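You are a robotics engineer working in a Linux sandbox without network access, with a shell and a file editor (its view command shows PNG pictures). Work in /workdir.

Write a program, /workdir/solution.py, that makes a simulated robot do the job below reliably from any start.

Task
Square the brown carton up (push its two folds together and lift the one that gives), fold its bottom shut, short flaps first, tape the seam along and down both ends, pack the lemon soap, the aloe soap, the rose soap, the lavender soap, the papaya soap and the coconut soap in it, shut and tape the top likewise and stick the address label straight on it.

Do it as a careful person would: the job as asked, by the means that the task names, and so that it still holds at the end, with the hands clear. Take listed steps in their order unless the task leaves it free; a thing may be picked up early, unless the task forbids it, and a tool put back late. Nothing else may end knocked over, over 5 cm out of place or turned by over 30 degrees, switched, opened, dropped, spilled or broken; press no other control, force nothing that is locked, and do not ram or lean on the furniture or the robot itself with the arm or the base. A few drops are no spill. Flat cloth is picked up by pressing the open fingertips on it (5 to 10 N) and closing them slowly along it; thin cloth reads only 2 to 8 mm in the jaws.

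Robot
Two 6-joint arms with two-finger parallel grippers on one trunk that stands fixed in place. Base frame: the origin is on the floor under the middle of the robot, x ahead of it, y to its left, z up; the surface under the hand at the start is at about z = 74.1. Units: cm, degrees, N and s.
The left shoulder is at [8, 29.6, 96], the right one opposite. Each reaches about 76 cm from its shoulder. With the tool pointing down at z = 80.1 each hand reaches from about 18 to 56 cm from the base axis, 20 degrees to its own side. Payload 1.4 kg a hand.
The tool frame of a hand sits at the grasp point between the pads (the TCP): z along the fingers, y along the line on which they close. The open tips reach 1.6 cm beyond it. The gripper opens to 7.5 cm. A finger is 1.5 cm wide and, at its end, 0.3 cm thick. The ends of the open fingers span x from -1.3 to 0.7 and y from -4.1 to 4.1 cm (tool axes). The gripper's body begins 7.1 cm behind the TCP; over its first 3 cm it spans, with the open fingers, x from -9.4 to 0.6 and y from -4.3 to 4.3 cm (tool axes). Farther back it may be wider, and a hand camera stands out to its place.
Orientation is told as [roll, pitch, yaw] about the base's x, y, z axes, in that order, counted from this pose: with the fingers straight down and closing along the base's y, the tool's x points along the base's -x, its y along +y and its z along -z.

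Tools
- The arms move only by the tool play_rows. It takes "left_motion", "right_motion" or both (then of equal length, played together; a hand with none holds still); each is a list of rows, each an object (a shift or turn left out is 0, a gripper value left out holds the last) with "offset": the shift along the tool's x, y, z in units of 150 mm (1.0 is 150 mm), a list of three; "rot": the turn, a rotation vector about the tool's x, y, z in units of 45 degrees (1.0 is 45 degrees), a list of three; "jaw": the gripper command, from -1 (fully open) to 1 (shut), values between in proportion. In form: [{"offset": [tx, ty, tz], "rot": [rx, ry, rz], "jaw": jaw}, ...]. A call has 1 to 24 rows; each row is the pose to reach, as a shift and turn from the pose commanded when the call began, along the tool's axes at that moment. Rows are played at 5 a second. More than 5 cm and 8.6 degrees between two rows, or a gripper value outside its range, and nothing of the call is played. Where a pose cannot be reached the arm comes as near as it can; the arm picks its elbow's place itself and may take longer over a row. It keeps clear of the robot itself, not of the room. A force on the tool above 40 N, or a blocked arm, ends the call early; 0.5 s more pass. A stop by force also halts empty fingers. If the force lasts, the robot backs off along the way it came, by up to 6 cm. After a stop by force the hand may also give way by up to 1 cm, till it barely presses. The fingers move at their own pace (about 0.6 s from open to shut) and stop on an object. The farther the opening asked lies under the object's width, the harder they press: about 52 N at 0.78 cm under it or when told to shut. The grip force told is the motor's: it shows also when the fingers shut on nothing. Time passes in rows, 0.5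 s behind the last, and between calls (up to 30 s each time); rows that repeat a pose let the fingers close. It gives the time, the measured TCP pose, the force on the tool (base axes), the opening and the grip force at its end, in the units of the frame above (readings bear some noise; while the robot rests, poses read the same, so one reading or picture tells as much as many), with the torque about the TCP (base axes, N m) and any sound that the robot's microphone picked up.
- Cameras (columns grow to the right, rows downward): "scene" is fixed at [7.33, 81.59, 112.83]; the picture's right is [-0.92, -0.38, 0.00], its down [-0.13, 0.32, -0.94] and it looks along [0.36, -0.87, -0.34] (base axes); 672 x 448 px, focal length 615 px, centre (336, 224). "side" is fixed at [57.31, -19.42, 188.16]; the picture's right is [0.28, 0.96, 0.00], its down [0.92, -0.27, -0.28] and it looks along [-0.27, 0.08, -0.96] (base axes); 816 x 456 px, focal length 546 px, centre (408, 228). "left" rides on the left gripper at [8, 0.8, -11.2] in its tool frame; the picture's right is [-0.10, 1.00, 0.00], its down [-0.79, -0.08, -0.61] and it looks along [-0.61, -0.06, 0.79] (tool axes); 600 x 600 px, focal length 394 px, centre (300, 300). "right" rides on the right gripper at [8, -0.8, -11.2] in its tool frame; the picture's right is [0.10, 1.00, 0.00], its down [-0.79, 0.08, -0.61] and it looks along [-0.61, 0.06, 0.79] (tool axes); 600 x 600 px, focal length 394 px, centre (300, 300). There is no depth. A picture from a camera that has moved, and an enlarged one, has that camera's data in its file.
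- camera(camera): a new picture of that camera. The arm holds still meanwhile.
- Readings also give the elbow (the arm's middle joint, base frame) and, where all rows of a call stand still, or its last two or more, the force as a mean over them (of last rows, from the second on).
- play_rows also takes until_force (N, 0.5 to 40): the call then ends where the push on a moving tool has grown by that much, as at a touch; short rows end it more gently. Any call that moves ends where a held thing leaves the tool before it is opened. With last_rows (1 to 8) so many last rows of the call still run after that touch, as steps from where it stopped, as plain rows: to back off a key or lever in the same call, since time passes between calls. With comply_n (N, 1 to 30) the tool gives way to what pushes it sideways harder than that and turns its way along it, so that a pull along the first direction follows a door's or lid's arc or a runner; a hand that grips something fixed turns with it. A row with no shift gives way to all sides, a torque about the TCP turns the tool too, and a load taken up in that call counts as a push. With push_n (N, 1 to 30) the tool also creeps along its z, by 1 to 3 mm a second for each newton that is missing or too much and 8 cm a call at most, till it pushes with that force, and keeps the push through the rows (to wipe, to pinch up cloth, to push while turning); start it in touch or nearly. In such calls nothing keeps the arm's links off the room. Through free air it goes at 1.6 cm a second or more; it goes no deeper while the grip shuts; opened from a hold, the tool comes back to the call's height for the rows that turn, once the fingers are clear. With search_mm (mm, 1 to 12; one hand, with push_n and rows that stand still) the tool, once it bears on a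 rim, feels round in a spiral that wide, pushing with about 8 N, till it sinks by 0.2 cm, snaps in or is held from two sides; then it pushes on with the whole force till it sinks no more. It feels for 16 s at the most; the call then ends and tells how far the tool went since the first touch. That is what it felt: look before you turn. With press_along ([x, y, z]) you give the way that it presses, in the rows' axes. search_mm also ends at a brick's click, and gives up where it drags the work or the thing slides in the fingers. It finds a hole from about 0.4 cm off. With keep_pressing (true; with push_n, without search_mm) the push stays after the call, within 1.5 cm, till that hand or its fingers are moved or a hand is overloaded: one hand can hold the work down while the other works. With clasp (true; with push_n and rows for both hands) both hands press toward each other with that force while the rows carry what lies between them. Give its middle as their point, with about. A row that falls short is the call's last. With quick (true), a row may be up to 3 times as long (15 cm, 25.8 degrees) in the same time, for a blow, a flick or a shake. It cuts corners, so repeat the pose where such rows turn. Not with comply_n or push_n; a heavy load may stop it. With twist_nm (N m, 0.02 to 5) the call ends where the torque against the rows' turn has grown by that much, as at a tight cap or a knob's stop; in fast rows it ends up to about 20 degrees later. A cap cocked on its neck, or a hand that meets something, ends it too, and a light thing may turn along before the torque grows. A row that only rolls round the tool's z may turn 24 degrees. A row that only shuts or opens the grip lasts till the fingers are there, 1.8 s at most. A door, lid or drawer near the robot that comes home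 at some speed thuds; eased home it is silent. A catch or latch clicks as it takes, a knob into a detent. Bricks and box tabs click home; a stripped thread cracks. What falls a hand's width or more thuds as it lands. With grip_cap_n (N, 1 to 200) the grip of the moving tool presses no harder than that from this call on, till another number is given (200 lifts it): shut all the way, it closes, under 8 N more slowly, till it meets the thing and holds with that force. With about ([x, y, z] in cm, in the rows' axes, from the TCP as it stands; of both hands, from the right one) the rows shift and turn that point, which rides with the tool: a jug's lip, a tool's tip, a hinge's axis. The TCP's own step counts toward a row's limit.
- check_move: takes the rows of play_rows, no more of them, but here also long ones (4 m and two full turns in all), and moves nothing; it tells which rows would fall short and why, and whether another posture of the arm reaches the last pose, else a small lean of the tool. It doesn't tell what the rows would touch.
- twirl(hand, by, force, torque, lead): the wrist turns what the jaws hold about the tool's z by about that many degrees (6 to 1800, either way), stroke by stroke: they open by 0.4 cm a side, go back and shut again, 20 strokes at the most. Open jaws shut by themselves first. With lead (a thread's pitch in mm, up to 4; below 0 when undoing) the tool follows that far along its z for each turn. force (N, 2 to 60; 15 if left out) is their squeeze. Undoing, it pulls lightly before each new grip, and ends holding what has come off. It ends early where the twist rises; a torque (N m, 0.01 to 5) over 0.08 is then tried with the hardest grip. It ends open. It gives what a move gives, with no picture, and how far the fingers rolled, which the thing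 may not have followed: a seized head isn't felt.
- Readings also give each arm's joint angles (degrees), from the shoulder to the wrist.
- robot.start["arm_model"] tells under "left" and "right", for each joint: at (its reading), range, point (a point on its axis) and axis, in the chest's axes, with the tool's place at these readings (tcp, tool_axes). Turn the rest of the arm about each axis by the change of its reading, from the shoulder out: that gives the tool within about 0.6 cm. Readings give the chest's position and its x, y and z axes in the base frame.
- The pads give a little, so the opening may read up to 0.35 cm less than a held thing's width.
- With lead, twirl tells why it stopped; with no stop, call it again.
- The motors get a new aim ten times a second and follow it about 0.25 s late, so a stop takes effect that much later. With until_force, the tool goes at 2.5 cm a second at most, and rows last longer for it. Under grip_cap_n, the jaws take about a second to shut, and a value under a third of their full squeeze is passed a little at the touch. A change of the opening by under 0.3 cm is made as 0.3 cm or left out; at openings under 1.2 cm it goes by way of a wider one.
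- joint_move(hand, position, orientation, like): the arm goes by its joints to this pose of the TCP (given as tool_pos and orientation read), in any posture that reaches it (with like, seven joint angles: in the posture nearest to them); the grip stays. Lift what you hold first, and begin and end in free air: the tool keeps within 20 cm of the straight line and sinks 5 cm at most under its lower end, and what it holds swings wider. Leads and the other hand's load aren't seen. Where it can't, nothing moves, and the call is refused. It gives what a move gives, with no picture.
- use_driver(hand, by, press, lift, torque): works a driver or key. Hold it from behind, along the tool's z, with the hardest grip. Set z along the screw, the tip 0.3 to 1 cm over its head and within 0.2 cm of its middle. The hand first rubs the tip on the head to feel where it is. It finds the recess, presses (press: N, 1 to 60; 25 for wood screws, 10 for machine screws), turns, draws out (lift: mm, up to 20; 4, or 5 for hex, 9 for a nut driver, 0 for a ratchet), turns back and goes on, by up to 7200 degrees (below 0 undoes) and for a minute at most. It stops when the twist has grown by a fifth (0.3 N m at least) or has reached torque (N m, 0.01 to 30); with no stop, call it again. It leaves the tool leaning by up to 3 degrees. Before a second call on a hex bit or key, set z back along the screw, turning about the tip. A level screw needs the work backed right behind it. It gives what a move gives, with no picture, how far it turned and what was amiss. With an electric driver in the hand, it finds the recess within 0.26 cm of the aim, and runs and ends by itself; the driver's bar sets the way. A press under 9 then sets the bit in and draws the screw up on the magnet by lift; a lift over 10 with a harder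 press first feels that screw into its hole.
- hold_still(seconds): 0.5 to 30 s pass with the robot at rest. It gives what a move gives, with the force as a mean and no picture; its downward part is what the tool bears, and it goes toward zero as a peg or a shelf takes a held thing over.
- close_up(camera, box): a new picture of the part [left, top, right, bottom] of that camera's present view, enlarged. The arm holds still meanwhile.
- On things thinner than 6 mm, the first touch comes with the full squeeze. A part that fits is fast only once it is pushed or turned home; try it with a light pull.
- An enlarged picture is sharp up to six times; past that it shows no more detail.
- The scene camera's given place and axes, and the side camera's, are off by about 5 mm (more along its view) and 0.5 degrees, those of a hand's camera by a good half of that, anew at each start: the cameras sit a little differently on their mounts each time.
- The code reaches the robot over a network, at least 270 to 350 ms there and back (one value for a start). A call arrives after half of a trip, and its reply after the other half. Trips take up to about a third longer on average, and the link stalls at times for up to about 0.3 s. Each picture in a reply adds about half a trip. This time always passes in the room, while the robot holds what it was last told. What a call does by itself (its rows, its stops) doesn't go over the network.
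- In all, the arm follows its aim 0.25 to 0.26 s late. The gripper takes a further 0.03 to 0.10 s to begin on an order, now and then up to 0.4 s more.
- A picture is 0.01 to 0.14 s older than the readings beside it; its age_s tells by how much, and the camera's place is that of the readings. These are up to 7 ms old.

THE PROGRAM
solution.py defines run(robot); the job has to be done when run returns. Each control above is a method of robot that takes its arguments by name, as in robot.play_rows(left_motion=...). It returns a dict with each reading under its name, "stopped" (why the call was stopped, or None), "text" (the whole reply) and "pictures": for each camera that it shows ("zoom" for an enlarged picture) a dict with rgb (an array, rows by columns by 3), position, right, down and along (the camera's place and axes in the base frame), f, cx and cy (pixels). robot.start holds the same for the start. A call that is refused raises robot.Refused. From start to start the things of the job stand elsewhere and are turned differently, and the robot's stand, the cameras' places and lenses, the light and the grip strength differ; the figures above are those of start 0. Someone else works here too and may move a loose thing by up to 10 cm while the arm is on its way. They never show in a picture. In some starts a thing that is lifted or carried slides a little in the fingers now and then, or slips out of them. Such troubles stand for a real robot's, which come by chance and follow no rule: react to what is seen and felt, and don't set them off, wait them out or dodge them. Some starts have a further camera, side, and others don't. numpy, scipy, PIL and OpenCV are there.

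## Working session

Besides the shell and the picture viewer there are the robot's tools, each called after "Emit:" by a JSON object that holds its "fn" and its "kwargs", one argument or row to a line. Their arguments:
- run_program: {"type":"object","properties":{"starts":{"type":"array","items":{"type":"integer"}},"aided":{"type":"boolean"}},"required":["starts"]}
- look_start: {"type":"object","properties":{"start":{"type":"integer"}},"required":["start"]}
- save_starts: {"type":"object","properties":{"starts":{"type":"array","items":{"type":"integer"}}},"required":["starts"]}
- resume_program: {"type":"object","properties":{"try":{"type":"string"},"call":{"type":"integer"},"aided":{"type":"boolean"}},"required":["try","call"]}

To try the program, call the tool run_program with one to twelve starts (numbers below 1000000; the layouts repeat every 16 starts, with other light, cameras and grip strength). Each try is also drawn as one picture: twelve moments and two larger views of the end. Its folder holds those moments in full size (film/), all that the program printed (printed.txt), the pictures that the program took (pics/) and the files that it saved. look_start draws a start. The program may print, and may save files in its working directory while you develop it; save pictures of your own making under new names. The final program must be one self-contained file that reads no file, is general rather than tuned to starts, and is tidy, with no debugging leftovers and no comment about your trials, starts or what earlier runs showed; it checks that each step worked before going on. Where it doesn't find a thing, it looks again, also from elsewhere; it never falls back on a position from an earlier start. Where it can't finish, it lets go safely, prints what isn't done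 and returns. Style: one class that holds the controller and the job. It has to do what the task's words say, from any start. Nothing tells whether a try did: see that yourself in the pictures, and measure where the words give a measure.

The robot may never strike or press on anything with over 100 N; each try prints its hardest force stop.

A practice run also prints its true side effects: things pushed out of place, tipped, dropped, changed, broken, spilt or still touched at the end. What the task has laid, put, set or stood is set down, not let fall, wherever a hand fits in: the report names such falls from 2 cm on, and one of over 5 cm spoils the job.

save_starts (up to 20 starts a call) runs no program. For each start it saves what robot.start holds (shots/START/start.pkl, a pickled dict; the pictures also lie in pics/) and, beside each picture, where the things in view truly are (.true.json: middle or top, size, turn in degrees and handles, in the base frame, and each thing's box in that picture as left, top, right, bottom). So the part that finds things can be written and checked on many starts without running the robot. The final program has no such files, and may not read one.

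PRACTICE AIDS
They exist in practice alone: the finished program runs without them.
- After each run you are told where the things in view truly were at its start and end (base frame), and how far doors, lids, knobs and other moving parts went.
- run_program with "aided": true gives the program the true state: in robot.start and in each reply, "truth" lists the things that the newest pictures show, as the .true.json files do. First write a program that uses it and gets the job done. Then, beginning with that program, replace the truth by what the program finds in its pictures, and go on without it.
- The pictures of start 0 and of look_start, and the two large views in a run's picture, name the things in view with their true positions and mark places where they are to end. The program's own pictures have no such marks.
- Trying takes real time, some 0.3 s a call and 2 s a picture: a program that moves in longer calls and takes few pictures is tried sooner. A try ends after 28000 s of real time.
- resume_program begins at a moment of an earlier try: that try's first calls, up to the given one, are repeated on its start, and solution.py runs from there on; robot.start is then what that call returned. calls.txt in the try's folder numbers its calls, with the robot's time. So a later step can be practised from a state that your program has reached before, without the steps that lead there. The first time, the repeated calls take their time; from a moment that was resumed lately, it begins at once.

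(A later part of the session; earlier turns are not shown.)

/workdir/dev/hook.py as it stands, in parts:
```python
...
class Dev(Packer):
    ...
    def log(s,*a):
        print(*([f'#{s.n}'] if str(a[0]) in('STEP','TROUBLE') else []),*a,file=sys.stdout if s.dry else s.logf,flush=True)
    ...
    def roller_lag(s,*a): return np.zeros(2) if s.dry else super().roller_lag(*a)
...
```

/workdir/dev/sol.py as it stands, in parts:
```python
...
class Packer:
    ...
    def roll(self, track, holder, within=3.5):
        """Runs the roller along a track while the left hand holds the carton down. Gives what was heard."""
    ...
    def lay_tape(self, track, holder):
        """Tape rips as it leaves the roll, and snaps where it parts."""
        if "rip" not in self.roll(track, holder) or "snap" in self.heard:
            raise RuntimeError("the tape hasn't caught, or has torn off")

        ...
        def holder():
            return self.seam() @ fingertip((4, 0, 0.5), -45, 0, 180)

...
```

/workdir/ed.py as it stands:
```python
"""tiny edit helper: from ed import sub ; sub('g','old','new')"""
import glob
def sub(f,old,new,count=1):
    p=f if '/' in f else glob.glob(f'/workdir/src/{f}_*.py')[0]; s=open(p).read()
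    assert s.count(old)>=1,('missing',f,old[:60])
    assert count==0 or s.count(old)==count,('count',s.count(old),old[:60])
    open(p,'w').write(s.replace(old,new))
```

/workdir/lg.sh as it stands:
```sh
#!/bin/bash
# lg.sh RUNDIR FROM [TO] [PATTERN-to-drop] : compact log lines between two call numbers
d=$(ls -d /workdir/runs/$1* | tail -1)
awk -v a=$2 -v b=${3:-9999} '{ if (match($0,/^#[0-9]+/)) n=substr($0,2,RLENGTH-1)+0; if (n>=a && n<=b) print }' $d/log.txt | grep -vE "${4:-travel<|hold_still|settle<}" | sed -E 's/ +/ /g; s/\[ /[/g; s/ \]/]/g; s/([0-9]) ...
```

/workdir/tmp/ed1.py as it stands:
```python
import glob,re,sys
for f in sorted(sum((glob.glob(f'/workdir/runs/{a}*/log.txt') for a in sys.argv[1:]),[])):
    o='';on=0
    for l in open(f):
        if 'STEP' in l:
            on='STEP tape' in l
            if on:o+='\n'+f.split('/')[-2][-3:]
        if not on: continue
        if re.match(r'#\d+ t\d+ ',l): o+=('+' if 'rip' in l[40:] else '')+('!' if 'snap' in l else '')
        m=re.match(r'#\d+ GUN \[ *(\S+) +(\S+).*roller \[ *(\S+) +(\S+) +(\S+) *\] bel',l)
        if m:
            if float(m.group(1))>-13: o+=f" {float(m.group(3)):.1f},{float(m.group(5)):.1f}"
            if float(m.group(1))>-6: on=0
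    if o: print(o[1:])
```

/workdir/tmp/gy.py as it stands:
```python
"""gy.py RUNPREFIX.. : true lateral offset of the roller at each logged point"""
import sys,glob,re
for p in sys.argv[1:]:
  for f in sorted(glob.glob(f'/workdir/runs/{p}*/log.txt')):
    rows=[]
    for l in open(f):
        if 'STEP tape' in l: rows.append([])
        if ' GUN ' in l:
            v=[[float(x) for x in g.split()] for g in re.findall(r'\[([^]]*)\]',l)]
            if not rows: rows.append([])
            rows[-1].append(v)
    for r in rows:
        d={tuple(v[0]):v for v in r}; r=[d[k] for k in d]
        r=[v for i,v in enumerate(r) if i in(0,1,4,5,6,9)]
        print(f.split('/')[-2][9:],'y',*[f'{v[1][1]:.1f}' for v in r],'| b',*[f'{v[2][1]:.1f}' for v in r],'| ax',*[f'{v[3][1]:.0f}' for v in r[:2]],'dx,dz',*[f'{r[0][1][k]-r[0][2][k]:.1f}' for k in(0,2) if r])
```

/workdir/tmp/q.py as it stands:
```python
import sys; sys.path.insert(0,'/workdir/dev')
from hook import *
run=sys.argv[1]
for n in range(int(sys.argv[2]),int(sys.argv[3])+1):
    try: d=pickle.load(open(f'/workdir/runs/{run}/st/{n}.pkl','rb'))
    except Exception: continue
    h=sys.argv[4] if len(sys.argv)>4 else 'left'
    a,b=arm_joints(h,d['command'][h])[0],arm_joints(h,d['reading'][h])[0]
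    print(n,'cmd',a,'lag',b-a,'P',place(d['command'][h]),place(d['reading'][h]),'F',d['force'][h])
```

Emit:
{"fn": "run_program", "kwargs": {
  "starts": [83,95,82,52,91,86],
  "aided": true
}}

```text
start 83: the program ran to its end; ended at 2718 s after 1258 calls; force stops 0; side effects: none; picture: runs/089_start83/film.png
truly, at the start (base frame, cm): lemon soap middle [63.7, 38.4, 77.2], turned 95.0 degrees; brown carton inside top [38.8, 11.2, 83.0], turned -99.0 degrees; aloe soap middle [62.9, 47.3, 77.2], turned 95.0 degrees; rose soap middle [53.7, 37.4, 77.2], turned 95.0 degrees; lavender soap middle [52.9, 46.4, 77.2], turned 95.0 degrees; papaya soap middle [43.7, 36.5, 77.2], turned 95.0 degrees; coconut soap middle [42.9, 45.5, 77.2], turned 95.0 degrees; address label middle [51.0, -40.3, 83.2], turned -88.0 degrees; brown carton back bottom flap middle [31.8, -3.9, 75.7], turned to 0.0 degrees (shut 90.0, open 0.0); brown carton right bottom flap middle [31.8, -7.0, 75.1], turned to -0.0 degrees (shut 90.0, open 0.0); brown carton back wall middle [40.9, -5.3, 75.7], turned to 178.0 degrees (shut 90.0, open 0.0); brown carton front bottom flap middle [34.2, 11.9, 74.8], turned to 0.0 degrees (shut 90.0, open 0.0); brown carton left bottom flap middle [35.1, 14.8, 75.5], turned to 0.0 degrees (shut 90.0, open 0.0); brown carton right wall middle [40.4, -8.3, 75.1], turned to 2.0 degrees (shut 90.0, open 0.0); brown carton left wall middle [43.7, 13.5, 75.5], turned to 2.0 degrees (shut 90.0, open 0.0); brown carton back top flap middle [49.9, -6.7, 75.7], turned to 0.0 degrees (shut 90.0, open 0.0)
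truly, at the end (base frame, cm): brown carton middle [45.3, -0.4, 79.8], turned -39.0 degrees; lemon soap middle [47.9, -8.2, 76.9], turned 50.0 degrees; brown carton inside top [40.2, -6.8, 75.4], turned -39.0 degrees; aloe soap middle [39.4, -8.6, 76.8], turned 54.0 degrees; rose soap middle [41.2, -3.7, 76.8], turned 55.0 degrees; lavender soap middle [32.1, -4.9, 78.2], turned 49.0 degrees; papaya soap middle [44.2, -4.7, 80.1], turned 47.0 degrees; coconut soap middle [40.5, -10.2, 80.1], turned 44.0 degrees; address label middle [51.0, -40.3, 83.2], turned -88.0 degrees; brown carton back top flap middle [34.5, -12.7, 89.0], turned to 0.1 degrees (shut 90.0, open 0.0); red tape gun middle [40.4, -36.2, 78.6], turned 52.0 degrees; brown carton back wall middle [34.5, -12.7, 79.8], turned to 87.7 degrees (shut 90.0, open 0.0); brown carton right top flap middle [45.5, -10.9, 84.7], turned to 87.6 degrees (shut 90.0, open 0.0); packing tool board middle [49.2, -33.9, 75.2], turned -88.0 degrees; label feeder middle [53.6, -40.2, 79.5], turned -88.0 degrees; brown carton right wall middle [48.6, -13.7, 79.8], turned to 92.3 degrees (shut 90.0, open 0.0)
truly, parts that move: brown carton back bottom flap turns from 90 (shut) to 0 (open) degrees: 0 at the start, -14.1 to 90.4 on the way, 90 at the end; brown carton right bottom flap turns from 90 (shut) to 0 (open) degrees: -0 at the start, -0.8 to 152.1 on the way, 89.7 at the end; brown carton back wall turns from 90 (shut) to 0 (open) degrees: 178 at the start, 45 to 178 on the way, 87.7 at the end; brown carton front bottom flap turns from 90 (shut) to 0 (open) degrees: 0 at the start, -0.5 to 90.5 on the way, 90 at the end; brown carton left bottom flap turns from 90 (shut) to 0 (open) degrees: 0 at the start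, -0.9 to 162.5 on the way, 89.7 at the end; brown carton right wall turns from 90 (shut) to 0 (open) degrees: 2 at the start, 2 to 135 on the way, 92.3 at the end; brown carton left wall turns from 90 (shut) to 0 (open) degrees: 2 at the start, 2 to 135 on the way, 92.3 at the end; brown carton back top flap turns from 90 (shut) to 0 (open) degrees: 0 at the start, -2.6 to 1 on the way, 0.1 at the end
pack: something holds the hand up
pack: stopped in row 10 (left hand): the held thing left the tool; the commanded pose is now the measured one
tuck_top: the carton has moved
Stopped: tuck_top keeps failing. Not done: the top, the label.

start 95: the program ran to its end; ended at 2431 s after 1212 calls; force stops 0; side effects: none; picture: runs/089_start95/film.png
truly, at the start (base frame, cm): brown carton middle [44.2, 7.4, 75.4], turned -94.0 degrees; lemon soap middle [38.8, 31.3, 77.6], turned -26.0 degrees; brown carton inside top [39.7, 7.6, 83.5], turned -94.0 degrees; aloe soap middle [46.4, 27.6, 77.6], turned -26.0 degrees; rose soap middle [43.1, 40.0, 77.6], turned -26.0 degrees; lavender soap middle [50.7, 36.2, 77.6], turned -26.0 degrees; papaya soap middle [47.4, 48.6, 77.6], turned -26.0 degrees; coconut soap middle [55.0, 44.8, 77.6], turned -26.0 degrees; address label middle [50.4, -50.9, 83.8], turned -83.0 degrees; brown carton back bottom flap middle [34.1, -8.0, 76.3], turned to 0.0 degrees (shut 90.0, open 0.0); brown carton front bottom flap middle [35.0, 7.9, 75.4], turned to 0.0 degrees (shut 90.0, open 0.0); brown carton left bottom flap middle [35.6, 10.9, 76.0], turned to 0.0 degrees (shut 90.0, open 0.0); brown carton right bottom flap middle [34.3, -11.1, 75.6], turned to -0.0 degrees (shut 90.0, open 0.0); brown carton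 back wall middle [43.2, -8.6, 76.3], turned to 178.0 degrees (shut 90.0, open 0.0); brown carton left wall middle [44.4, 10.4, 76.0], turned to 2.0 degrees (shut 90.0, open 0.0); brown carton right wall middle [43.0, -11.6, 75.6], turned to 2.0 degrees (shut 90.0, open 0.0)
truly, at the end (base frame, cm): brown carton middle [47.1, -3.5, 80.4], turned -47.0 degrees; lemon soap middle [47.4, -10.9, 77.3], turned -138.0 degrees; brown carton inside top [41.1, -9.0, 76.0], turned -47.0 degrees; aloe soap middle [43.0, -15.3, 77.3], turned 44.0 degrees; rose soap middle [42.0, -5.4, 77.2], turned -138.0 degrees; lavender soap middle [36.9, -9.3, 77.3], turned -137.0 degrees; papaya soap middle [45.3, -7.9, 80.1], turned -143.0 degrees; coconut soap middle [40.0, -12.8, 80.1], turned -137.0 degrees; address label middle [50.4, -50.9, 83.8], turned -83.0 degrees; brown carton back top flap middle [37.5, -12.4, 87.9], turned to 52.9 degrees (shut 90.0, open 0.0); red tape gun middle [41.3, -41.8, 79.2], turned 34.0 degrees; brown carton back wall middle [35.1, -14.6, 80.4], turned to 90.1 degrees (shut 90.0, open 0.0); brown carton right top flap middle [46.0, -14.2, 85.3], turned to 87.3 degrees (shut 90.0, open 0.0); soap board middle [46.7, 37.6, 75.7], turned -26.0 degrees; brown carton right wall middle [48.7, -17.2, 80.4], turned to 89.9 degrees (shut 90.0, open 0.0); brown carton left top flap middle [36.3, -3.8, 85.3], turned to 87.4 degrees (shut 90.0, open 0.0)
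truly, parts that move: brown carton back bottom flap turns from 90 (shut) to 0 (open) degrees: 0 at the start, -10.8 to 90.4 on the way, 90 at the end; brown carton front bottom flap turns from 90 (shut) to 0 (open) degrees: 0 at the start, 0 to 90.5 on the way, 90 at the end; brown carton left bottom flap turns from 90 (shut) to 0 (open) degrees: 0 at the start, -1.7 to 156.2 on the way, 89.7 at the end; brown carton right bottom flap turns from 90 (shut) to 0 (open) degrees: -0 at the start, -0.6 to 152.9 on the way, 89.7 at the end; brown carton back wall turns from 90 (shut) to 0 (open) degrees: 178 at the start, 45 to 178 on the way, 90.1 at the end; brown carton left wall turns from 90 (shut) to 0 (open) degrees: 2 at the start, 2 to 135 on the way, 89.9 at the end; brown carton right wall turns from 90 (shut) to 0 (open) degrees: 2 at the start, 2 to 135 on the way, 89.9 at the end; brown carton left top flap turns from 90 (shut) to 0 (open) degrees: 0 at the start, -0.1 to 141.2 on the way, 87.4 at the end
pack: stopped in row 3 (left hand): the held thing left the tool; the commanded pose is now the measured one
pack: stopped in row 3 (left hand): the held thing left the tool; the commanded pose is now the measured one
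tape: the tape hasn't caught, or has torn off
tape: the tape hasn't caught, or has torn off
tape: the tape hasn't caught, or has torn off
tape: the tape hasn't caught, or has torn off
tape: the tape hasn't caught, or has torn off
tape: the tape hasn't caught, or has torn off
tape: the tape hasn't caught, or has torn off
tape: the tape hasn't caught, or has torn off
Stopped: tape keeps failing. Not done: the top, the label.

start 82: the program ran to its end; ended at 2017 s after 991 calls; force stops 0; side effects: none; picture: runs/089_start82/film.png
truly, at the start (base frame, cm): brown carton middle [36.7, 3.7, 75.1], turned -76.0 degrees; lemon soap middle [55.4, 43.3, 77.6], turned 154.0 degrees; brown carton inside top [32.4, 2.5, 83.3], turned -76.0 degrees; aloe soap middle [47.7, 47.1, 77.6], turned 154.0 degrees; rose soap middle [51.0, 34.2, 77.6], turned 154.0 degrees; lavender soap middle [43.3, 38.0, 77.6], turned 154.0 degrees; papaya soap middle [46.5, 25.2, 77.6], turned 154.0 degrees; coconut soap middle [38.8, 28.9, 77.6], turned 154.0 degrees; address label middle [41.7, -47.0, 83.6], turned -92.0 degrees; brown carton left bottom flap middle [27.5, 4.4, 75.8], turned to 0.0 degrees (shut 90.0, open 0.0); brown carton front bottom flap middle [27.9, 1.4, 75.1], turned to 0.0 degrees (shut 90.0, open 0.0); brown carton left wall middle [36.0, 6.6, 75.8], turned to 2.0 degrees (shut 90.0, open 0.0); brown carton back bottom flap middle [31.8, -14.1, 76.1], turned to 0.0 degrees (shut 90.0, open 0.0); soap board middle [47.4, 36.7, 75.5], turned 154.0 degrees; brown carton back wall middle [40.7, -11.8, 76.1], turned to 178.0 degrees (shut 90.0, open 0.0); brown carton left top flap middle [44.5, 8.7, 75.8], turned to 0.0 degrees (shut 90.0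, open 0.0)
truly, at the end (base frame, cm): brown carton middle [46.4, -3.0, 80.2], turned -48.0 degrees; lemon soap middle [46.4, -10.4, 77.1], turned 42.0 degrees; brown carton inside top [40.3, -8.5, 75.7], turned -48.0 degrees; aloe soap middle [41.7, -14.5, 77.1], turned 41.0 degrees; rose soap middle [41.1, -4.4, 77.1], turned 41.0 degrees; lavender soap middle [35.9, -8.1, 77.1], turned 42.0 degrees; papaya soap middle [44.0, -7.6, 80.1], turned 42.0 degrees; coconut soap middle [39.2, -12.0, 80.1], turned 42.0 degrees; address label middle [37.6, -11.2, 85.5], turned 41.0 degrees; red tape gun middle [41.0, -33.0, 78.9], turned -2.0 degrees; brown carton back top flap middle [37.2, -11.3, 85.2], turned to 90.2 degrees (shut 90.0, open 0.0); brown carton back wall middle [34.2, -14.0, 80.2], turned to 90.2 degrees (shut 90.0, open 0.0); packing tool board middle [40.4, -40.5, 75.5], turned -92.0 degrees; brown carton right top flap middle [45.0, -13.8, 84.9], turned to 89.9 degrees (shut 90.0, open 0.0); label feeder middle [44.3, -47.0, 79.8], turned -92.0 degrees; soap board middle [47.4, 36.7, 75.5], turned 154.0 degrees
truly, parts that move: brown carton left bottom flap turns from 90 (shut) to 0 (open) degrees: 0 at the start, -0.7 to 159.4 on the way, 89.7 at the end; brown carton front bottom flap turns from 90 (shut) to 0 (open) degrees: 0 at the start, 0 to 90.6 on the way, 90 at the end; brown carton left wall turns from 90 (shut) to 0 (open) degrees: 2 at the start, 2 to 135 on the way, 89.8 at the end; brown carton back bottom flap turns from 90 (shut) to 0 (open) degrees: 0 at the start, -12.7 to 90.5 on the way, 90 at the end; brown carton back wall turns from 90 (shut) to 0 (open) degrees: 178 at the start, 45 to 178 on the way, 90.2 at the end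; brown carton left top flap turns from 90 (shut) to 0 (open) degrees: 0 at the start, -0.7 to 139.2 on the way, 89.9 at the end; brown carton front top flap turns from 90 (shut) to 0 (open) degrees: 0 at the start, 0 to 90.3 on the way, 90.2 at the end; brown carton back top flap turns from 90 (shut) to 0 (open) degrees: 0 at the start, 0 to 90.3 on the way, 90.2 at the end
pack: the fingers missed the lavender

start 52: the program ran to its end; ended at 2003 s after 959 calls; force stops 0; side effects: none; picture: runs/089_start52/film.png
truly, at the start (base frame, cm): brown carton middle [26.9, 0.6, 75.4], turned -80.0 degrees; lemon soap middle [45.7, 28.5, 77.9], turned 75.0 degrees; brown carton inside top [22.5, -0.2, 83.6], turned -80.0 degrees; aloe soap middle [48.0, 37.5, 77.9], turned 75.0 degrees; rose soap middle [35.2, 31.2, 77.9], turned 75.0 degrees; lavender soap middle [37.6, 40.3, 77.9], turned 75.0 degrees; papaya soap middle [24.8, 34.0, 77.9], turned 75.0 degrees; coconut soap middle [27.2, 43.0, 77.9], turned 75.0 degrees; address label middle [41.1, -50.8, 83.8], turned -84.0 degrees; brown carton left wall middle [26.4, 3.5, 76.1], turned to 2.0 degrees (shut 90.0, open 0.0); brown carton left top flap middle [35.0, 5.0, 76.1], turned to 0.0 degrees (shut 90.0, open 0.0); brown carton left bottom flap middle [17.8, 2.1, 76.1], turned to 0.0 degrees (shut 90.0, open 0.0); brown carton front top flap middle [35.9, 2.1, 75.4], turned to 0.0 degrees (shut 90.0, open 0.0); brown carton front bottom flap middle [17.9, -1.0, 75.4], turned to 0.0 degrees (shut 90.0, open 0.0); brown carton back wall middle [29.6, -15.2, 76.3], turned to 178.0 degrees (shut 90.0, open 0.0); brown carton back top flap middle [38.6, -13.6, 76.3], turned to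 0.0 degrees (shut 90.0, open 0.0)
truly, at the end (base frame, cm): brown carton middle [45.7, -2.9, 80.4], turned -48.0 degrees; aloe soap middle [41.7, -14.8, 77.5], turned 42.0 degrees; rose soap middle [41.7, -5.8, 77.3], turned 41.0 degrees; lavender soap middle [35.2, -8.9, 77.4], turned 41.0 degrees; papaya soap middle [43.8, -8.5, 80.6], turned 40.0 degrees; coconut soap middle [38.9, -11.9, 80.6], turned 41.0 degrees; address label middle [36.3, -10.8, 85.7], turned 42.0 degrees; red tape gun middle [37.3, -37.3, 79.2], turned 7.0 degrees; soap board middle [37.0, 35.6, 75.8], turned 75.0 degrees; brown carton back top flap middle [36.5, -11.1, 85.5], turned to 90.2 degrees (shut 90.0, open 0.0); brown carton back wall middle [33.4, -13.8, 80.4], turned to 90.2 degrees (shut 90.0, open 0.0); brown carton right top flap middle [44.3, -13.7, 85.1], turned to 89.9 degrees (shut 90.0, open 0.0); packing tool board middle [38.9, -44.6, 75.8], turned -84.0 degrees; brown carton right wall middle [47.0, -16.8, 80.4], turned to 89.8 degrees (shut 90.0, open 0.0); label feeder middle [43.7, -50.5, 80.1], turned -84.0 degrees; brown carton front top flap middle [42.6, -5.6, 85.5], turned to 90.2 degrees (shut 90.0, open 0.0)
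truly, parts that move: brown carton left wall turns from 90 (shut) to 0 (open) degrees: 2 at the start, 2 to 135 on the way, 89.8 at the end; brown carton left top flap turns from 90 (shut) to 0 (open) degrees: 0 at the start, -1.4 to 137.6 on the way, 89.9 at the end; brown carton left bottom flap turns from 90 (shut) to 0 (open) degrees: 0 at the start, -0.1 to 158.9 on the way, 89.7 at the end; brown carton front top flap turns from 90 (shut) to 0 (open) degrees: 0 at the start, -0.4 to 90.3 on the way, 90.2 at the end; brown carton front bottom flap turns from 90 (shut) to 0 (open) degrees: 0 at the start, 0 to 90.6 on the way, 90 at the end; brown carton back wall turns from 90 (shut) to 0 (open) degrees: 178 at the start, 45 to 178 on the way, 90.2 at the end; brown carton back top flap turns from 90 (shut) to 0 (open) degrees: 0 at the start, -0.7 to 90.3 on the way, 90.2 at the end; brown carton right top flap turns from 90 (shut) to 0 (open) degrees: -0 at the start, -1.5 to 104.9 on the way, 89.9 at the end

start 91: the program ran to its end; ended at 2022 s after 958 calls; force stops 0; side effects: none; picture: runs/089_start91/film.png
truly, at the start (base frame, cm): brown carton middle [36.6, -11.3, 75.4], turned -96.0 degrees; lemon soap middle [47.1, 11.0, 77.7], turned 7.0 degrees; brown carton inside top [32.1, -10.9, 83.6], turned -96.0 degrees; aloe soap middle [55.5, 12.0, 77.7], turned 7.0 degrees; rose soap middle [46.0, 20.9, 77.7], turned 7.0 degrees; lavender soap middle [54.4, 21.8, 77.7], turned 7.0 degrees; papaya soap middle [44.9, 30.7, 77.7], turned 7.0 degrees; coconut soap middle [53.2, 31.7, 77.7], turned 7.0 degrees; address label middle [35.5, -62.4, 83.8], turned -96.0 degrees; brown carton left bottom flap middle [28.2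, -7.4, 76.1], turned to 0.0 degrees (shut 90.0, open 0.0); brown carton front bottom flap middle [27.5, -10.4, 75.4], turned to 0.0 degrees (shut 90.0, open 0.0); brown carton left wall middle [36.9, -8.3, 76.1], turned to 2.0 degrees (shut 90.0, open 0.0); brown carton left top flap middle [45.6, -9.2, 76.1], turned to 0.0 degrees (shut 90.0, open 0.0); brown carton back bottom flap middle [25.9, -26.3, 76.3], turned to 0.0 degrees (shut 90.0, open 0.0); brown carton back wall middle [35.0, -27.2, 76.3], turned to 178.0 degrees (shut 90.0, open 0.0); brown carton front top flap middle [45.7, -12.2, 75.4], turned to 0.0 degrees (shut 90.0, open 0.0)
truly, at the end (base frame, cm): brown carton middle [46.9, -3.9, 80.5], turned -50.0 degrees; lemon soap middle [47.1, -12.2, 77.3], turned 37.0 degrees; aloe soap middle [42.8, -16.2, 77.3], turned 37.0 degrees; rose soap middle [42.3, -7.0, 77.2], turned 40.0 degrees; lavender soap middle [38.0, -10.8, 77.2], turned -137.0 degrees; address label middle [37.6, -11.5, 85.7], turned 42.0 degrees; brown carton back top flap middle [37.4, -11.8, 85.5], turned to 90.3 degrees (shut 90.0, open 0.0); brown carton back wall middle [34.3, -14.4, 80.5], turned to 89.6 degrees (shut 90.0, open 0.0); red tape gun middle [34.7, -48.2, 79.2], turned -6.0 degrees; brown carton right top flap middle [45.2, -14.6, 85.1], turned to 90.0 degrees (shut 90.0, open 0.0); brown carton right wall middle [47.8, -17.7, 80.5], turned to 90.4 degrees (shut 90.0, open 0.0); brown carton front top flap middle [43.7, -6.6, 85.5], turned to 90.2 degrees (shut 90.0, open 0.0); brown carton left top flap middle [35.9, -3.7, 84.5], turned to 98.9 degrees (shut 90.0, open 0.0); brown carton back bottom flap middle [37.4, -11.8, 75.4], turned to 90.0 degrees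 (shut 90.0, open 0.0); soap board middle [50.2, 20.8, 75.8], turned 7.0 degrees; packing tool board middle [34.6, -55.8, 75.8], turned -96.0 degrees
truly, parts that move: brown carton left bottom flap turns from 90 (shut) to 0 (open) degrees: 0 at the start, -0.7 to 159.5 on the way, 89.7 at the end; brown carton front bottom flap turns from 90 (shut) to 0 (open) degrees: 0 at the start, 0 to 90.5 on the way, 90 at the end; brown carton left wall turns from 90 (shut) to 0 (open) degrees: 2 at the start, 2 to 135 on the way, 90.4 at the end; brown carton left top flap turns from 90 (shut) to 0 (open) degrees: 0 at the start, -1.5 to 162.2 on the way, 98.9 at the end; brown carton back bottom flap turns from 90 (shut) to 0 (open) degrees: 0 at the start, -13.3 to 90.4 on the way, 90 at the end; brown carton back wall turns from 90 (shut) to 0 (open) degrees: 178 at the start, 45 to 178 on the way, 89.6 at the end; brown carton front top flap turns from 90 (shut) to 0 (open) degrees: 0 at the start, -0.4 to 90.3 on the way, 90.2 at the end; brown carton right bottom flap turns from 90 (shut) to 0 (open) degrees: -0 at the start, -1.4 to 152.9 on the way, 89.7 at the end

start 86: the program ran to its end; ended at 1993 s after 965 calls; force stops 0; side effects: none; picture: runs/089_start86/film.png
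truly, at the start (base frame, cm): brown carton middle [42.0, -5.1, 75.4], turned -78.0 degrees; lemon soap middle [45.6, 21.0, 77.9], turned 19.0 degrees; brown carton inside top [37.7, -6.1, 83.6], turned -78.0 degrees; aloe soap middle [54.0, 23.9, 77.9], turned 19.0 degrees; rose soap middle [42.4, 30.3, 77.9], turned 19.0 degrees; lavender soap middle [50.8, 33.2, 77.9], turned 19.0 degrees; papaya soap middle [39.2, 39.6, 77.9], turned 19.0 degrees; coconut soap middle [47.6, 42.5, 77.9], turned 19.0 degrees; address label middle [51.4, -56.1, 83.9], turned -80.0 degrees; brown carton left bottom flap middle [32.9, -4.0, 76.1], turned to 0.0 degrees (shut 90.0, open 0.0); brown carton front bottom flap middle [33.1, -7.1, 75.4], turned to 0.0 degrees (shut 90.0, open 0.0); brown carton left wall middle [41.4, -2.2, 76.1], turned to 2.0 degrees (shut 90.0, open 0.0); soap board middle [46.8, 31.2, 75.8], turned 19.0 degrees; brown carton back bottom flap middle [36.5, -22.7, 76.4], turned to 0.0 degrees (shut 90.0, open 0.0); brown carton left top flap middle [50.0, -0.4, 76.1], turned to 0.0 degrees (shut 90.0, open 0.0); brown carton back wall middle [45.4, -20.8, 76.4], turned to 178.0 degrees (shut 90.0, open 0.0)
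truly, at the end (base frame, cm): brown carton middle [48.5, -2.5, 80.5], turned -47.0 degrees; lemon soap middle [49.1, -9.9, 77.5], turned 40.0 degrees; brown carton inside top [42.5, -8.1, 76.0], turned -47.0 degrees; aloe soap middle [44.1, -14.4, 77.5], turned 41.0 degrees; rose soap middle [43.4, -4.4, 77.4], turned 42.0 degrees; lavender soap middle [38.0, -8.0, 77.5], turned -139.0 degrees; papaya soap middle [46.8, -7.4, 80.5], turned -138.0 degrees; coconut soap middle [42.3, -11.8, 80.5], turned 41.0 degrees; address label middle [39.6, -11.1, 85.7], turned 43.0 degrees; brown carton back top flap middle [39.5, -11.0, 85.5], turned to 90.2 degrees (shut 90.0, open 0.0); brown carton back wall middle [36.5, -13.7, 80.5], turned to 90.3 degrees (shut 90.0, open 0.0); brown carton right top flap middle [47.3, -13.4, 85.2], turned to 89.9 degrees (shut 90.0, open 0.0); soap board middle [46.8, 31.2, 75.8], turned 19.0 degrees; red tape gun middle [47.0, -43.1, 79.2], turned 10.0 degrees; brown carton right wall middle [50.1, -16.3, 80.5], turned to 89.7 degrees (shut 90.0, open 0.0); brown carton left top flap middle [37.7, -2.9, 85.2], turned to 90.0 degrees (shut 90.0, open 0.0)
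truly, parts that move: brown carton left bottom flap turns from 90 (shut) to 0 (open) degrees: 0 at the start, -0.4 to 158.3 on the way, 89.7 at the end; brown carton front bottom flap turns from 90 (shut) to 0 (open) degrees: 0 at the start, 0 to 90.5 on the way, 90 at the end; brown carton left wall turns from 90 (shut) to 0 (open) degrees: 2 at the start, 2 to 135 on the way, 89.7 at the end; brown carton back bottom flap turns from 90 (shut) to 0 (open) degrees: 0 at the start, -9.8 to 90.4 on the way, 90 at the end; brown carton left top flap turns from 90 (shut) to 0 (open) degrees: 0 at the start, 0 to 138.4 on the way, 90 at the end; brown carton back wall turns from 90 (shut) to 0 (open) degrees: 178 at the start, 45 to 178 on the way, 90.3 at the end; brown carton front top flap turns from 90 (shut) to 0 (open) degrees: 0 at the start, 0 to 90.3 on the way, 90.2 at the end; brown carton right bottom flap turns from 90 (shut) to 0 (open) degrees: -0 at the start, -0.9 to 154 on the way, 89.9 at the end
```

```bash
cd /workdir; grep -h -E 'HELD|cover' runs/089_start{82,52,91,86,83,95}/log.txt | sed -E 's/ +/ /g; s/\[ /[/g; s/ 0\. 0\. / /' | cut -c1-90 | tr '\n' ';' | sed 's/HELD //g'; echo; python3 tmp/ed1.py 089
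```

```text
#329 gun [-0.4 -0.8] q1.00 [0.4 0.1 0. ] [0. 0.1 -0.3];cover 61.5;#590 STEP recover;#839 gun [-0.2 -0.7] q0.99 [0.3 -0. 0. ] [0.1 -0. -0.3];cover 62.75;#949 label [-0.2 -0. -0.3 0.7] q0.98 ;#329 gun [-0.4 5.3] q0.98 [0.1 0.2 -2.1] [-0.2 0.2 -0.2];cover 67.25;#813 gun [-0.2 0.7] q0.99 [0.2 0.1 -0.2] [-0.1 0.1 0. ];cover 67.0;#918 label [0. 0. 1.4 -0. ] q0.87 ;#329 gun [-0.6 -1. ] q0.98 [0.1 0.2 -0.1] [-0.4 0.2 -0.5];cover 68.75;#808 gun [-0.6 -1.3] q0.96 [0.2 0.4 -0.1] [-0.3 0.4 -0.6];cover 68.0;#917 label [-0.1 -0. -1. -0.9] q0.98 ;#326 gun [-0.1 -1. ] q0.98 [0.2 0.1 -0.1] [0.1 0.1 -0.4];cover 80.25;#816 gun [-0.1 -1.4] q0.98 [0. 0. 0.1] [-0. 0. -0.5];cover 82.5;#924 label [-0.1 0.2 0.6 -2. ] q0.96 ;#323 gun [-0.6 -0.9] q0.99 [0.2 -0.1 -0.1] [-0.4 -0.1 -0.4];cover 74.0;#644 STEP recover;#785 STEP recover;#316 gun [-0.4 -1.5] q0.99 [0.2 -0.2 0.4] [-0.2 -0.2 -0.2];cover 61.75;#508 STEP recover;#568 STEP recover;#856 gun [-0.5 -0.6] q0.99 [0.2 -0.3 0.2] [-0.3 -0.3 -0.1];#863 STEP recover;#902 gun [-0.5 -1.2] q0.98 [0.2 -0.3 0.2] [-0.3 -0.3 -0.3];#909 STEP recover;#949 gun [-0.3 -0.6] q0.99 [0.2 -0.2 0.3] [-0.2 -0.2 0.1];#956 STEP recover;#996 gun [-0.4 -0.6] q0.99 [0.1 -0.2 0.2] [-0.3 -0.2 -0.1];#1003 STEP recover;#1043 gun [-0.7 2.1] q0.98 [0.7 -0.1 -1. ] [0. -0.1 -0.2];#1050 STEP recover;#1090 gun [-0.7 -0.5] q0.98 [0.5 -0.3 0.1] [-0.2 -0.3 -0.1];#1097 STEP recover;#1138 gun [-0.2 -1. ] q0.99 [0.1 -0.2 0.3] [-0.1 -0.2 -0.1];#1145 STEP recover;#1186 gun [-0.5 -0.9] q0.99 [0.4 -0.1 0.3] [-0.1 -0.1 -0. ];#1193 STEP recover;
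t52+ -12.5,-3.2+ -10.8,0.8 -8.4,0.9 -10.2,1.0 -10.2,1.0 -8.7,1.6 -8.7,1.6+ -4.7,0.9
t52+ -12.4,-3.2+ -8.9,0.9 -8.9,0.9 -11.0,2.4 -11.0,2.4 -8.8,1.9 -8.8,1.9+ -4.3,0.9
t82+ -12.4,-3.3+ -11.8,0.4 -11.8,0.4+ -11.2,1.9 -11.2,1.9 -9.4,1.5 -9.4,1.5+ -4.7,0.9
t82+ -12.5,-3.2+ -11.2,0.9 -11.2,0.9 -10.9,2.2 -10.9,2.2 -9.0,1.7 -9.0,1.7+ -4.8,1.0
t83+ -12.4,-3.3+ -9.2,0.9 -9.0,1.0 -10.7,1.8 -10.7,1.8 -9.3,2.1 -9.3,2.1+ -4.7,0.8
t86+ -12.5,-3.3+ -12.0,0.3 -12.0,0.3 -11.3,1.7 -11.3,1.5 -9.3,1.7 -9.3,1.7+ -4.7,0.9
t86+ -12.6,-2.9+ -11.3,0.8 -11.3,0.8 -11.5,2.3 -11.5,2.3 -9.4,1.7 -9.4,1.7+ -4.8,0.9
t91+ -12.6,-3.1+ -8.7,0.9 -8.5,1.0 -11.1,1.8 -11.1,1.8 -9.4,2.0 -9.4,2.0+ -4.4,0.8
t91+ -12.6,-3.1+ -8.4,0.9 -8.4,0.9 -10.7,2.4 -10.7,2.4 -8.9,2.2 -8.9,2.2+ -3.9,0.9
t95+ -12.6,-3.3+ -8.9,0.9 -8.9,0.9 -11.0,1.6 -11.0,1.6 -9.3,2.0 -9.3,2.0+ -4.6,0.9
t95+! -12.6,-4.1
t95+! -12.6,-4.2
t95+! -12.7,-4.4
t95+! -12.6,-4.2
t95+! -12.6,-4.4
t95+! -12.6,-4.3
t95+! -12.6,-4.4
t95+! -12.6,-4.4
t95
```

```bash
cd /workdir && cat > tmp/ed3.py <<'E'
import glob,re,sys
for f in sorted(sum((glob.glob(f'/workdir/runs/{a}*/log.txt') for a in sys.argv[1:]),[])):
    o='';k=0
    for l in open(f):
        if 'STEP tape' in l:
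            k+=1; o+='\n'+f.split('/')[-2][-3:]
            if k>3: break
        m=re.match(r'#\d+ GUN \[ *(\S+) +(\S+).*roller \[ *(\S+) +(\S+) +(\S+) *\] believed \[ *(\S+) +(\S+) +(\S+) *\].*moved (.*)',l)
        if m and float(m.group(1))<-12.5: g=[float(x) for x in m.groups()[:8]]; o+=f" | true {g[2]},{g[3]},{g[4]} bel {g[5]},{g[6]},{g[7]} mv{re.sub(' +',' ',m.group(9))}"
    if o: print(o[1:])
E
python3 tmp/ed3.py 089_start95 089_start82 089_start91 087_start83; python3 tmp/q.py 089_start95 858 862 right | cut -c1-150;  python3 tmp/q.py 089_start82 841 845 right | cut -c1-150; python3 tmp/gy.py 089_start82 089_start91 089_start86 089_start52 | cut -c1-45
```

```text
t83 | true -14.7,0.2,-5.1 bel -14.6,0.0,-5.2 mv[-0. -0. -0.1] 1 | true -12.5,0.7,-3.9 bel -11.5,0.8,-3.5 mv[-0. -0. -0.1] 1
t83 | true -14.2,-1.5,-5.5 bel -14.6,0.0,-5.3 mv[ 0.2 -0.3 -0.4] 2 | true -12.6,-1.1,-4.6 bel -12.0,0.6,-3.9 mv[ 0.2 -0.3 -0.4] 2
t83 | true -14.1,0.1,-4.8 bel -14.6,0.2,-5.1 mv[ 0.2 -0.3 -0.3] 0 | true -12.7,0.4,-4.3 bel -11.8,0.6,-3.8 mv[ 0.2 -0.3 -0.4] 0
t82 | true -14.8,-0.2,-4.7 bel -14.7,-0.0,-5.0 mv[-0. 0.1 -0.1] 0 | true -12.4,0.3,-3.3 bel -11.4,0.6,-3.2 mv[-0. 0. -0.1] 0
t82 | true -14.5,-0.3,-4.7 bel -14.8,-0.0,-5.0 mv[ 0.2 -0.3 -0.3] 1 | true -12.5,0.3,-3.2 bel -11.8,0.6,-3.0 mv[ 0.2 -0.3 -0.3] 1
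t91 | true -15.0,-0.8,-4.5 bel -14.8,0.0,-5.1 mv[-0.1 -0.3 -0.1] 0 | true -12.6,-0.1,-3.1 bel -11.3,0.7,-3.1 mv[-0.1 -0.3 -0.1] 0
t91 | true -14.6,-1.0,-4.5 bel -14.8,-0.0,-5.1 mv[ 0.4 -0.6 -0.3] 0 | true -12.6,-0.1,-3.1 bel -11.8,0.7,-3.2 mv[ 0.4 -0.6 -0.3] 0
t95 | true -14.6,-0.1,-4.5 bel -14.6,-0.1,-5.0 mv[-0.1 0.2 -0.1] 1 | true -12.6,0.5,-3.3 bel -11.4,0.6,-3.2 mv[-0.1 0.2 -0.1] 1
t95 | true -14.2,-0.0,-4.2 bel -14.4,0.2,-4.9 mv[ 0. -0.2 -0.3] 0 | true -12.6,0.2,-4.1 bel -11.6,0.5,-4.3 mv[ 0. -0.2 -0.3] 0
t95 | true -14.0,-0.1,-4.3 bel -14.4,0.2,-5.0 mv[ 0.1 -0.4 -0.3] 0 | true -12.6,0.2,-4.2 bel -11.7,0.5,-4.3 mv[ 0.1 -0.4 -0.3] 0
t95
858 cmd [-11.   22.3 107.9 -38.3  34.    9.7] lag [-0.6  3.5  2.   1.1  1.9  0.3] P [ 58.3 -25.7 104.4] [ 58.4 -26.6  99.8] F [-0.4 -0.1 -3.9]
859 cmd [-11.   21.3 107.4 -37.3  33.7   9.1] lag [-0.6  4.4  2.3  0.8  1.8  0.3] P [ 58.2 -25.6 105.2] [ 58.3 -26.5  99.7] F [ 0.7 -0.5 -5.4]
860 cmd [-10.9  20.4 107.  -37.1  33.8   9.1] lag [-0.7  4.2  2.4  1.2  1.3  0.3] P [ 58.1 -25.6 106.2] [ 58.1 -26.4 100.6] F [-1.8  0.5 -4.4]
861 cmd [-10.9  20.4 107.  -37.1  33.8   9.1] lag [-0.7  4.2  2.4  1.2  1.3  0.3] P [ 58.1 -25.6 106.2] [ 58.1 -26.4 100.6] F [-1.8  0.5 -4.4]
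862 cmd [ -7.9  18.3 111.6 -26.5  28.5  22. ] lag [-2.7  3.7  1.3 -8.9  8.7 -9.6] P [ 53.2 -21.  102.8] [ 56.9 -25.4 100.5] F [ 5.7 -5.4 -5.2]
841 cmd [-10.5  24.5 110.9 -40.5  38.1  15.2] lag [-0.5  0.8  0.4  3.8  0.6 -1. ] P [ 58.4 -25.7 101.1] [ 58.1 -26.2  99.1] F [-0.3 -0.3 -4.3]
842 cmd [-10.5  24.5 110.9 -40.5  38.1  15.2] lag [-0.5  0.8  0.4  3.8  0.6 -1. ] P [ 58.4 -25.7 101.1] [ 58.1 -26.2  99.1] F [-0.3 -0.3 -4.3]
843 cmd [ -7.1  18.7 113.3 -26.9  31.8  26.4] lag [ -2.4   1.5   0.2  -5.8   7.6 -11.2] P [ 53.2 -20.6 101.5] [ 56.5 -24.6 100.7] F [ 4.5 -5.3 -3.9]
844 cmd [ -7.1  18.7 113.3 -26.9  31.8  26.4] lag [ -2.4   1.5   0.2  -5.8   7.6 -11.2] P [ 53.2 -20.6 101.5] [ 56.5 -24.6 100.7] F [ 4.5 -5.3 -3.9]
845 cmd [ -4.5   9.2 115.8 -29.7  40.9  13.1] lag [-0.8  1.5 -0.2  0.3  1.9 -2.6] P [ 53.7 -20.5 107. ] [ 54.6 -21.7 105.8] F [ 2.1 -2.3  0.1]
82 y -0.2 0.3 -0.4 0.0 -0.4 0.4 | b -0.0 0.6 
82 y -0.3 0.3 -1.0 0.2 -0.4 0.4 | b -0.0 0.6 
91 y -0.8 -0.1 -0.7 -0.0 -0.6 0.3 | b 0.0 0.7
91 y -1.0 -0.1 -0.8 0.2 -0.4 0.6 | b -0.0 0.7
86 y -0.1 0.5 -0.6 0.1 -0.4 0.1 | b 0.0 0.6 -
86 y -0.5 0.1 -0.4 0.2 -0.3 0.3 | b 0.0 0.6 -
52 y 0.1 0.7 -0.1 0.6 -0.2 0.6 | b 0.0 0.7 -0
52 y 0.0 0.5 -0.3 0.6 0.1 0.8 | b 0.0 0.7 -0.
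```

```bash
cd /workdir && python3 tmp/q.py 089_start95 314 321 right | cut -c1-150 | uniq -f1; python3 tmp/q.py 089_start95 841 857 right | cut -c1-150 | uniq -f1; python3 tmp/q.py 089_start95 864 872 right | cut -c1-150 | uniq -f1
```

```text
314 cmd [-13.9  13.5  80.3   0.4  32.7   8.5] lag [-0.2  0.7  1.9  3.6  1.4 -0.3] P [ 56.5 -27.8 120.6] [ 56.6 -28.2 117.7] F [-0.7  0.  -4. ]
315 cmd [-14.   13.1  85.3  -4.3  32.7   8.5] lag [-0.1  1.1  0.5  3.9  1.4 -0.3] P [ 56.6 -27.8 118.6] [ 56.8 -28.1 116.3] F [ 0.6 -0.3 -3.1]
317 cmd [-14.2  14.9 102.1 -25.7  32.9  10.7] lag [ 0.   1.  -0.4  5.2  0.8 -1.4] P [ 57.  -28.1 111. ] [ 57.1 -28.3 109. ] F [-0.3  0.9 -3.6]
318 cmd [-14.2  15.4 103.8 -27.8  32.6  11.5] lag [ 0.   0.9 -0.2  4.5  1.  -1. ] P [ 56.9 -28.  110.1] [ 57.  -28.2 108.2] F [ 0.3  0.  -3.8]
320 cmd [-10.7  10.4 103.7 -11.9  26.6  22.4] lag [ -2.    2.1   0.6  -6.    7.7 -10.7] P [ 51.9 -22.8 110.7] [ 55.4 -26.6 109.4] F [ 4.7 -5.6 -3.1]
841 cmd [-34.1  26.2 118.5  31.6  86.5 102.8] lag [-0.2  1.2  1.  -1.4  0.1  1.3] P [ 38.1 -45.3  79.5] [ 37.7 -45.3  78.5] F [-0.1 -0.5  0.8]
842 cmd [-34.1  26.2 118.5  31.6  86.5 102.8] lag [-0.3  1.2  1.2 -1.8  0.2  1.3] P [ 38.1 -45.3  79.5] [ 37.7 -45.3  78.4] F [ 0.4 -0.1  1.4]
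843 cmd [-34.3  22.5 117.2  34.7  82.3 104. ] lag [-0.2  3.3  2.4 -1.5  3.8  0.6] P [ 39.3 -44.9  82.5] [ 37.1 -44.9  79.3] F [ 0.3 -1.2 -4.8]
844 cmd [-34.1  11.5 101.7  61.   82.4 104.3] lag [-0.   2.9  3.2 -1.2  3.9  0.8] P [ 39.1 -44.6  94.6] [ 37.5 -44.9  91.1] F [-0.7 -0.2 -5.1]
845 cmd [-34.1  11.5 101.7  61.   82.4 104.3] lag [-0.   2.9  3.2 -1.2  3.9  0.8] P [ 39.1 -44.6  94.6] [ 37.5 -44.9  91.1] F [ 0.7 -0.8 -5.5]
849 cmd [-34.1  11.5 101.7  61.   82.4 104.3] lag [ 0.   2.9  3.2 -1.2  3.9  0.9] P [ 39.1 -44.6  94.6] [ 37.5 -44.9  91.1] F [ 0.6 -1.1 -5.5]
850 cmd [-34.1  11.5 101.7  61.   82.4 104.3] lag [ 0.   2.9  3.2 -1.2  3.9  0.9] P [ 39.1 -44.6  94.6] [ 37.5 -44.9  91.1] F [-0.5 -0.4 -5.2]
854 cmd [-11.3  16.   94.7 -17.5  35.    9.4] lag [-0.6  2.1  3.4  1.6  2.5  0.6] P [ 58.2 -26.1 113.1] [ 58.4 -27.1 108.5] F [-1.4  1.2 -4.6]
855 cmd [-11.3  16.9  98.1 -21.8  35.    9.4] lag [-0.6  2.2  1.6  2.   1.9  0.4] P [ 58.2 -26.1 111.1] [ 58.6 -27.1 107.5] F [-0.6  0.2 -3.8]
857 cmd [-11.5  23.4 108.3 -39.4  34.9  10.2] lag [-0.5  2.5  1.5  2.1  1.6 -0.2] P [ 58.7 -26.4 103.5] [ 58.6 -27.1  99.7] F [ 0.6  0.  -3.4]
864 cmd [-18.4  14.7 109.8 -26.8  28.6   9.9] lag [-0.2  3.5  3.2 -0.1  2.1  0.3] P [ 54.6 -30.4 106.3] [ 54.6 -30.9 101.5] F [-0.7  0.4 -4.9]
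865 cmd [-34.8  13.1 107.1  54.3  83.  103.6] lag [ 0.3  2.8  3.2 -1.7  3.4  0.9] P [ 38.7 -45.   91.4] [ 37.1 -45.   88. ] F [ 0.2 -0.3 -5.1]
866 cmd [-34.9  22.6 117.5  34.7  82.9 103.4] lag [ 0.   1.7  2.1 -0.9  3.4  0.8] P [ 38.8 -45.3  82.3] [ 37.1 -45.2  80.2] F [-0.2 -0.4 -4.4]
867 cmd [-35.   21.9 116.1  36.3  83.6 102.6] lag [ 0.1  2.3  2.7 -1.2  3.3  1.3] P [ 39.  -45.6  83.1] [ 37.  -45.3  80.4] F [-1.6  1.1 -3.7]
868 cmd [-35.   25.8 118.1  30.6  83.6 102.6] lag [-0.2  1.7  1.1 -0.6  2.8  0.6] P [ 39.  -45.7  80.3] [ 37.7 -45.9  78.7] F [-1.3 -0.6 -1. ]
869 cmd [-35.   27.3 119.8  30.   87.  103.3] lag [-0.3  0.2  0.2 -0.9 -0.9  0.4] P [ 37.3 -45.6  78.4] [ 37.5 -45.7  78.4] F [ 0.  -1.8  8.8]
870 cmd [-35.   27.3 119.8  30.   87.  103.3] lag [-0.4  1.   0.3 -0.8 -0.9  0.6] P [ 37.3 -45.6  78.4] [ 37.2 -45.6  77.9] F [-0.8 -0.6  6.9]
871 cmd [-34.8  17.6 113.3  46.2  87.  103.5] lag [-0.2  2.4  2.  -1.7 -0.1  0.7] P [ 37.4 -45.6  86. ] [ 36.5 -45.1  83.9] F [ 0.2  0.7 -0.3]
```

```bash
cd /workdir && cat > tmp/e1.py <<'E'
import sys; sys.path.insert(0,'/workdir')
from ed import sub
sub('c','(-1.3, 1.3), (-2.4, 2.4), (-0.1, 0)','(-1.05, 1.55), (-2.4, 2.4), (-0.1, 0)')
sub('i','''        self.heard = ""
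        self.lay_tape(ONSET, holder())
''','''        if "rip" not in self.roll(ONSET, holder()):
            raise RuntimeError("the tape doesn't catch")
        self.roll([ONSET[-1] + vec(0, self.roller_lag(ONSET[-1])[1], 0, 0, 0)], holder())
        self.heard = ""
''')
sub('i',"the tape hasn't caught, or has torn off","the tape has torn off")
E
python3 tmp/e1.py; grep -E 'STEP|TROUBLE' runs/089_start83/log.txt | sed -n '18,40p' | cut -c1-60 | tr '\n' ';'; echo; CUT=130 ./lg.sh 089_start83 628 662
```

```text
#567 STEP pack rose;#601 STEP pack lavender;#633 STEP pack papaya;#644 TROUBLE stopped in row 10 (left hand): the held thing l;#644 STEP recover;#661 STEP pack papaya;#696 STEP pack coconut;#726 STEP drag;#746 STEP tuck_top;#785 TROUBLE the carton has moved;#785 STEP recover;#793 STEP drag;#812 STEP tuck_top;#862 STEP drag;#881 STEP tuck_top;#930 STEP drag;#949 STEP tuck_top;#998 STEP tuck_top;#1049 STEP drag;#1068 STEP tuck_top;#1117 STEP drag;#1137 STEP tuck_top;#1187 STEP drag;
#633 FIT q0.82 C[42.3 2.7 80.1] u141 sh88 bot[90 90 90 90] top[0 -65 2 -3] err[0.1 -0.1 0.2] 0.3 sh0 f[1 -3 1 -1]
#633 STEP pack papaya
carry papaya [-1.5 3.7 1.4 -0.3 -2.9 -8] 2.5
#636 SEEK papaya [43 36.8 78.7 4.5 4.7 0] q1.00 err[0.1 -0.1 0] -0.5
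#637 t1358 steer<pick_up |L [41.4 36.7 82.2] e[0.2 0 0.6] F[0 1 0] w6.7 
#639 t1361 steer<pick_up |L [41.2 36.8 80] e[0.2 0.1 0.5] F[1 0 1] w6.7 
#640 t1362 pick_up<take_soap |L [41.2 36.8 78.6] e[0.3 0.1 0.5] F[0 1 1] w6.7 
#641 t1364 grip<pick_up |L [41.3 36.8 78.6] e[0.3 0.1 0.5] F[0 0 2] w4.8 
#642 t1366 pick_up<take_soap |L [40.8 36.6 80.5] e[-0.4 -0.1 -0.7] F[-1 0 -2] w4.8 
#643 t1368 take_soap<pack |L [40.7 36.6 85.2] e[-0.4 0 -0.9] F[1 1 -2] w4.8 
#644 TROUBLE stopped in row 10 (left hand): the held thing left the tool; the commanded pose is now the measured one
#644 STEP recover
#645 t1373 withdraw<free_hand |R [27.8 -32.3 105.7] e[-0.1 0 -0.9] F[-1 1 -1] w0.0 
#646 t1375 withdraw<free_hand |L [44.7 15.8 107.5] e[0 0.1 0] F[-1 0 -1] w0.0 
#647 joint_move 
#654 SEEK papaya [49.6 21.2 77.7 -51.1 4.7 21.5] q0.97 err[0 0.1 -0.1] -0.1
#661 FIT q0.83 C[42.3 2.8 80.1] u142 sh88 bot[90 90 90 90] top[0 -63 1 -2] err[0 0 0.2] 0.4 sh0 f[1 -1 1 -1]
#661 STEP pack papaya
carry papaya [-1.5 3.4 1.6 -0.8 -2.7 -8.4] 2.5
```

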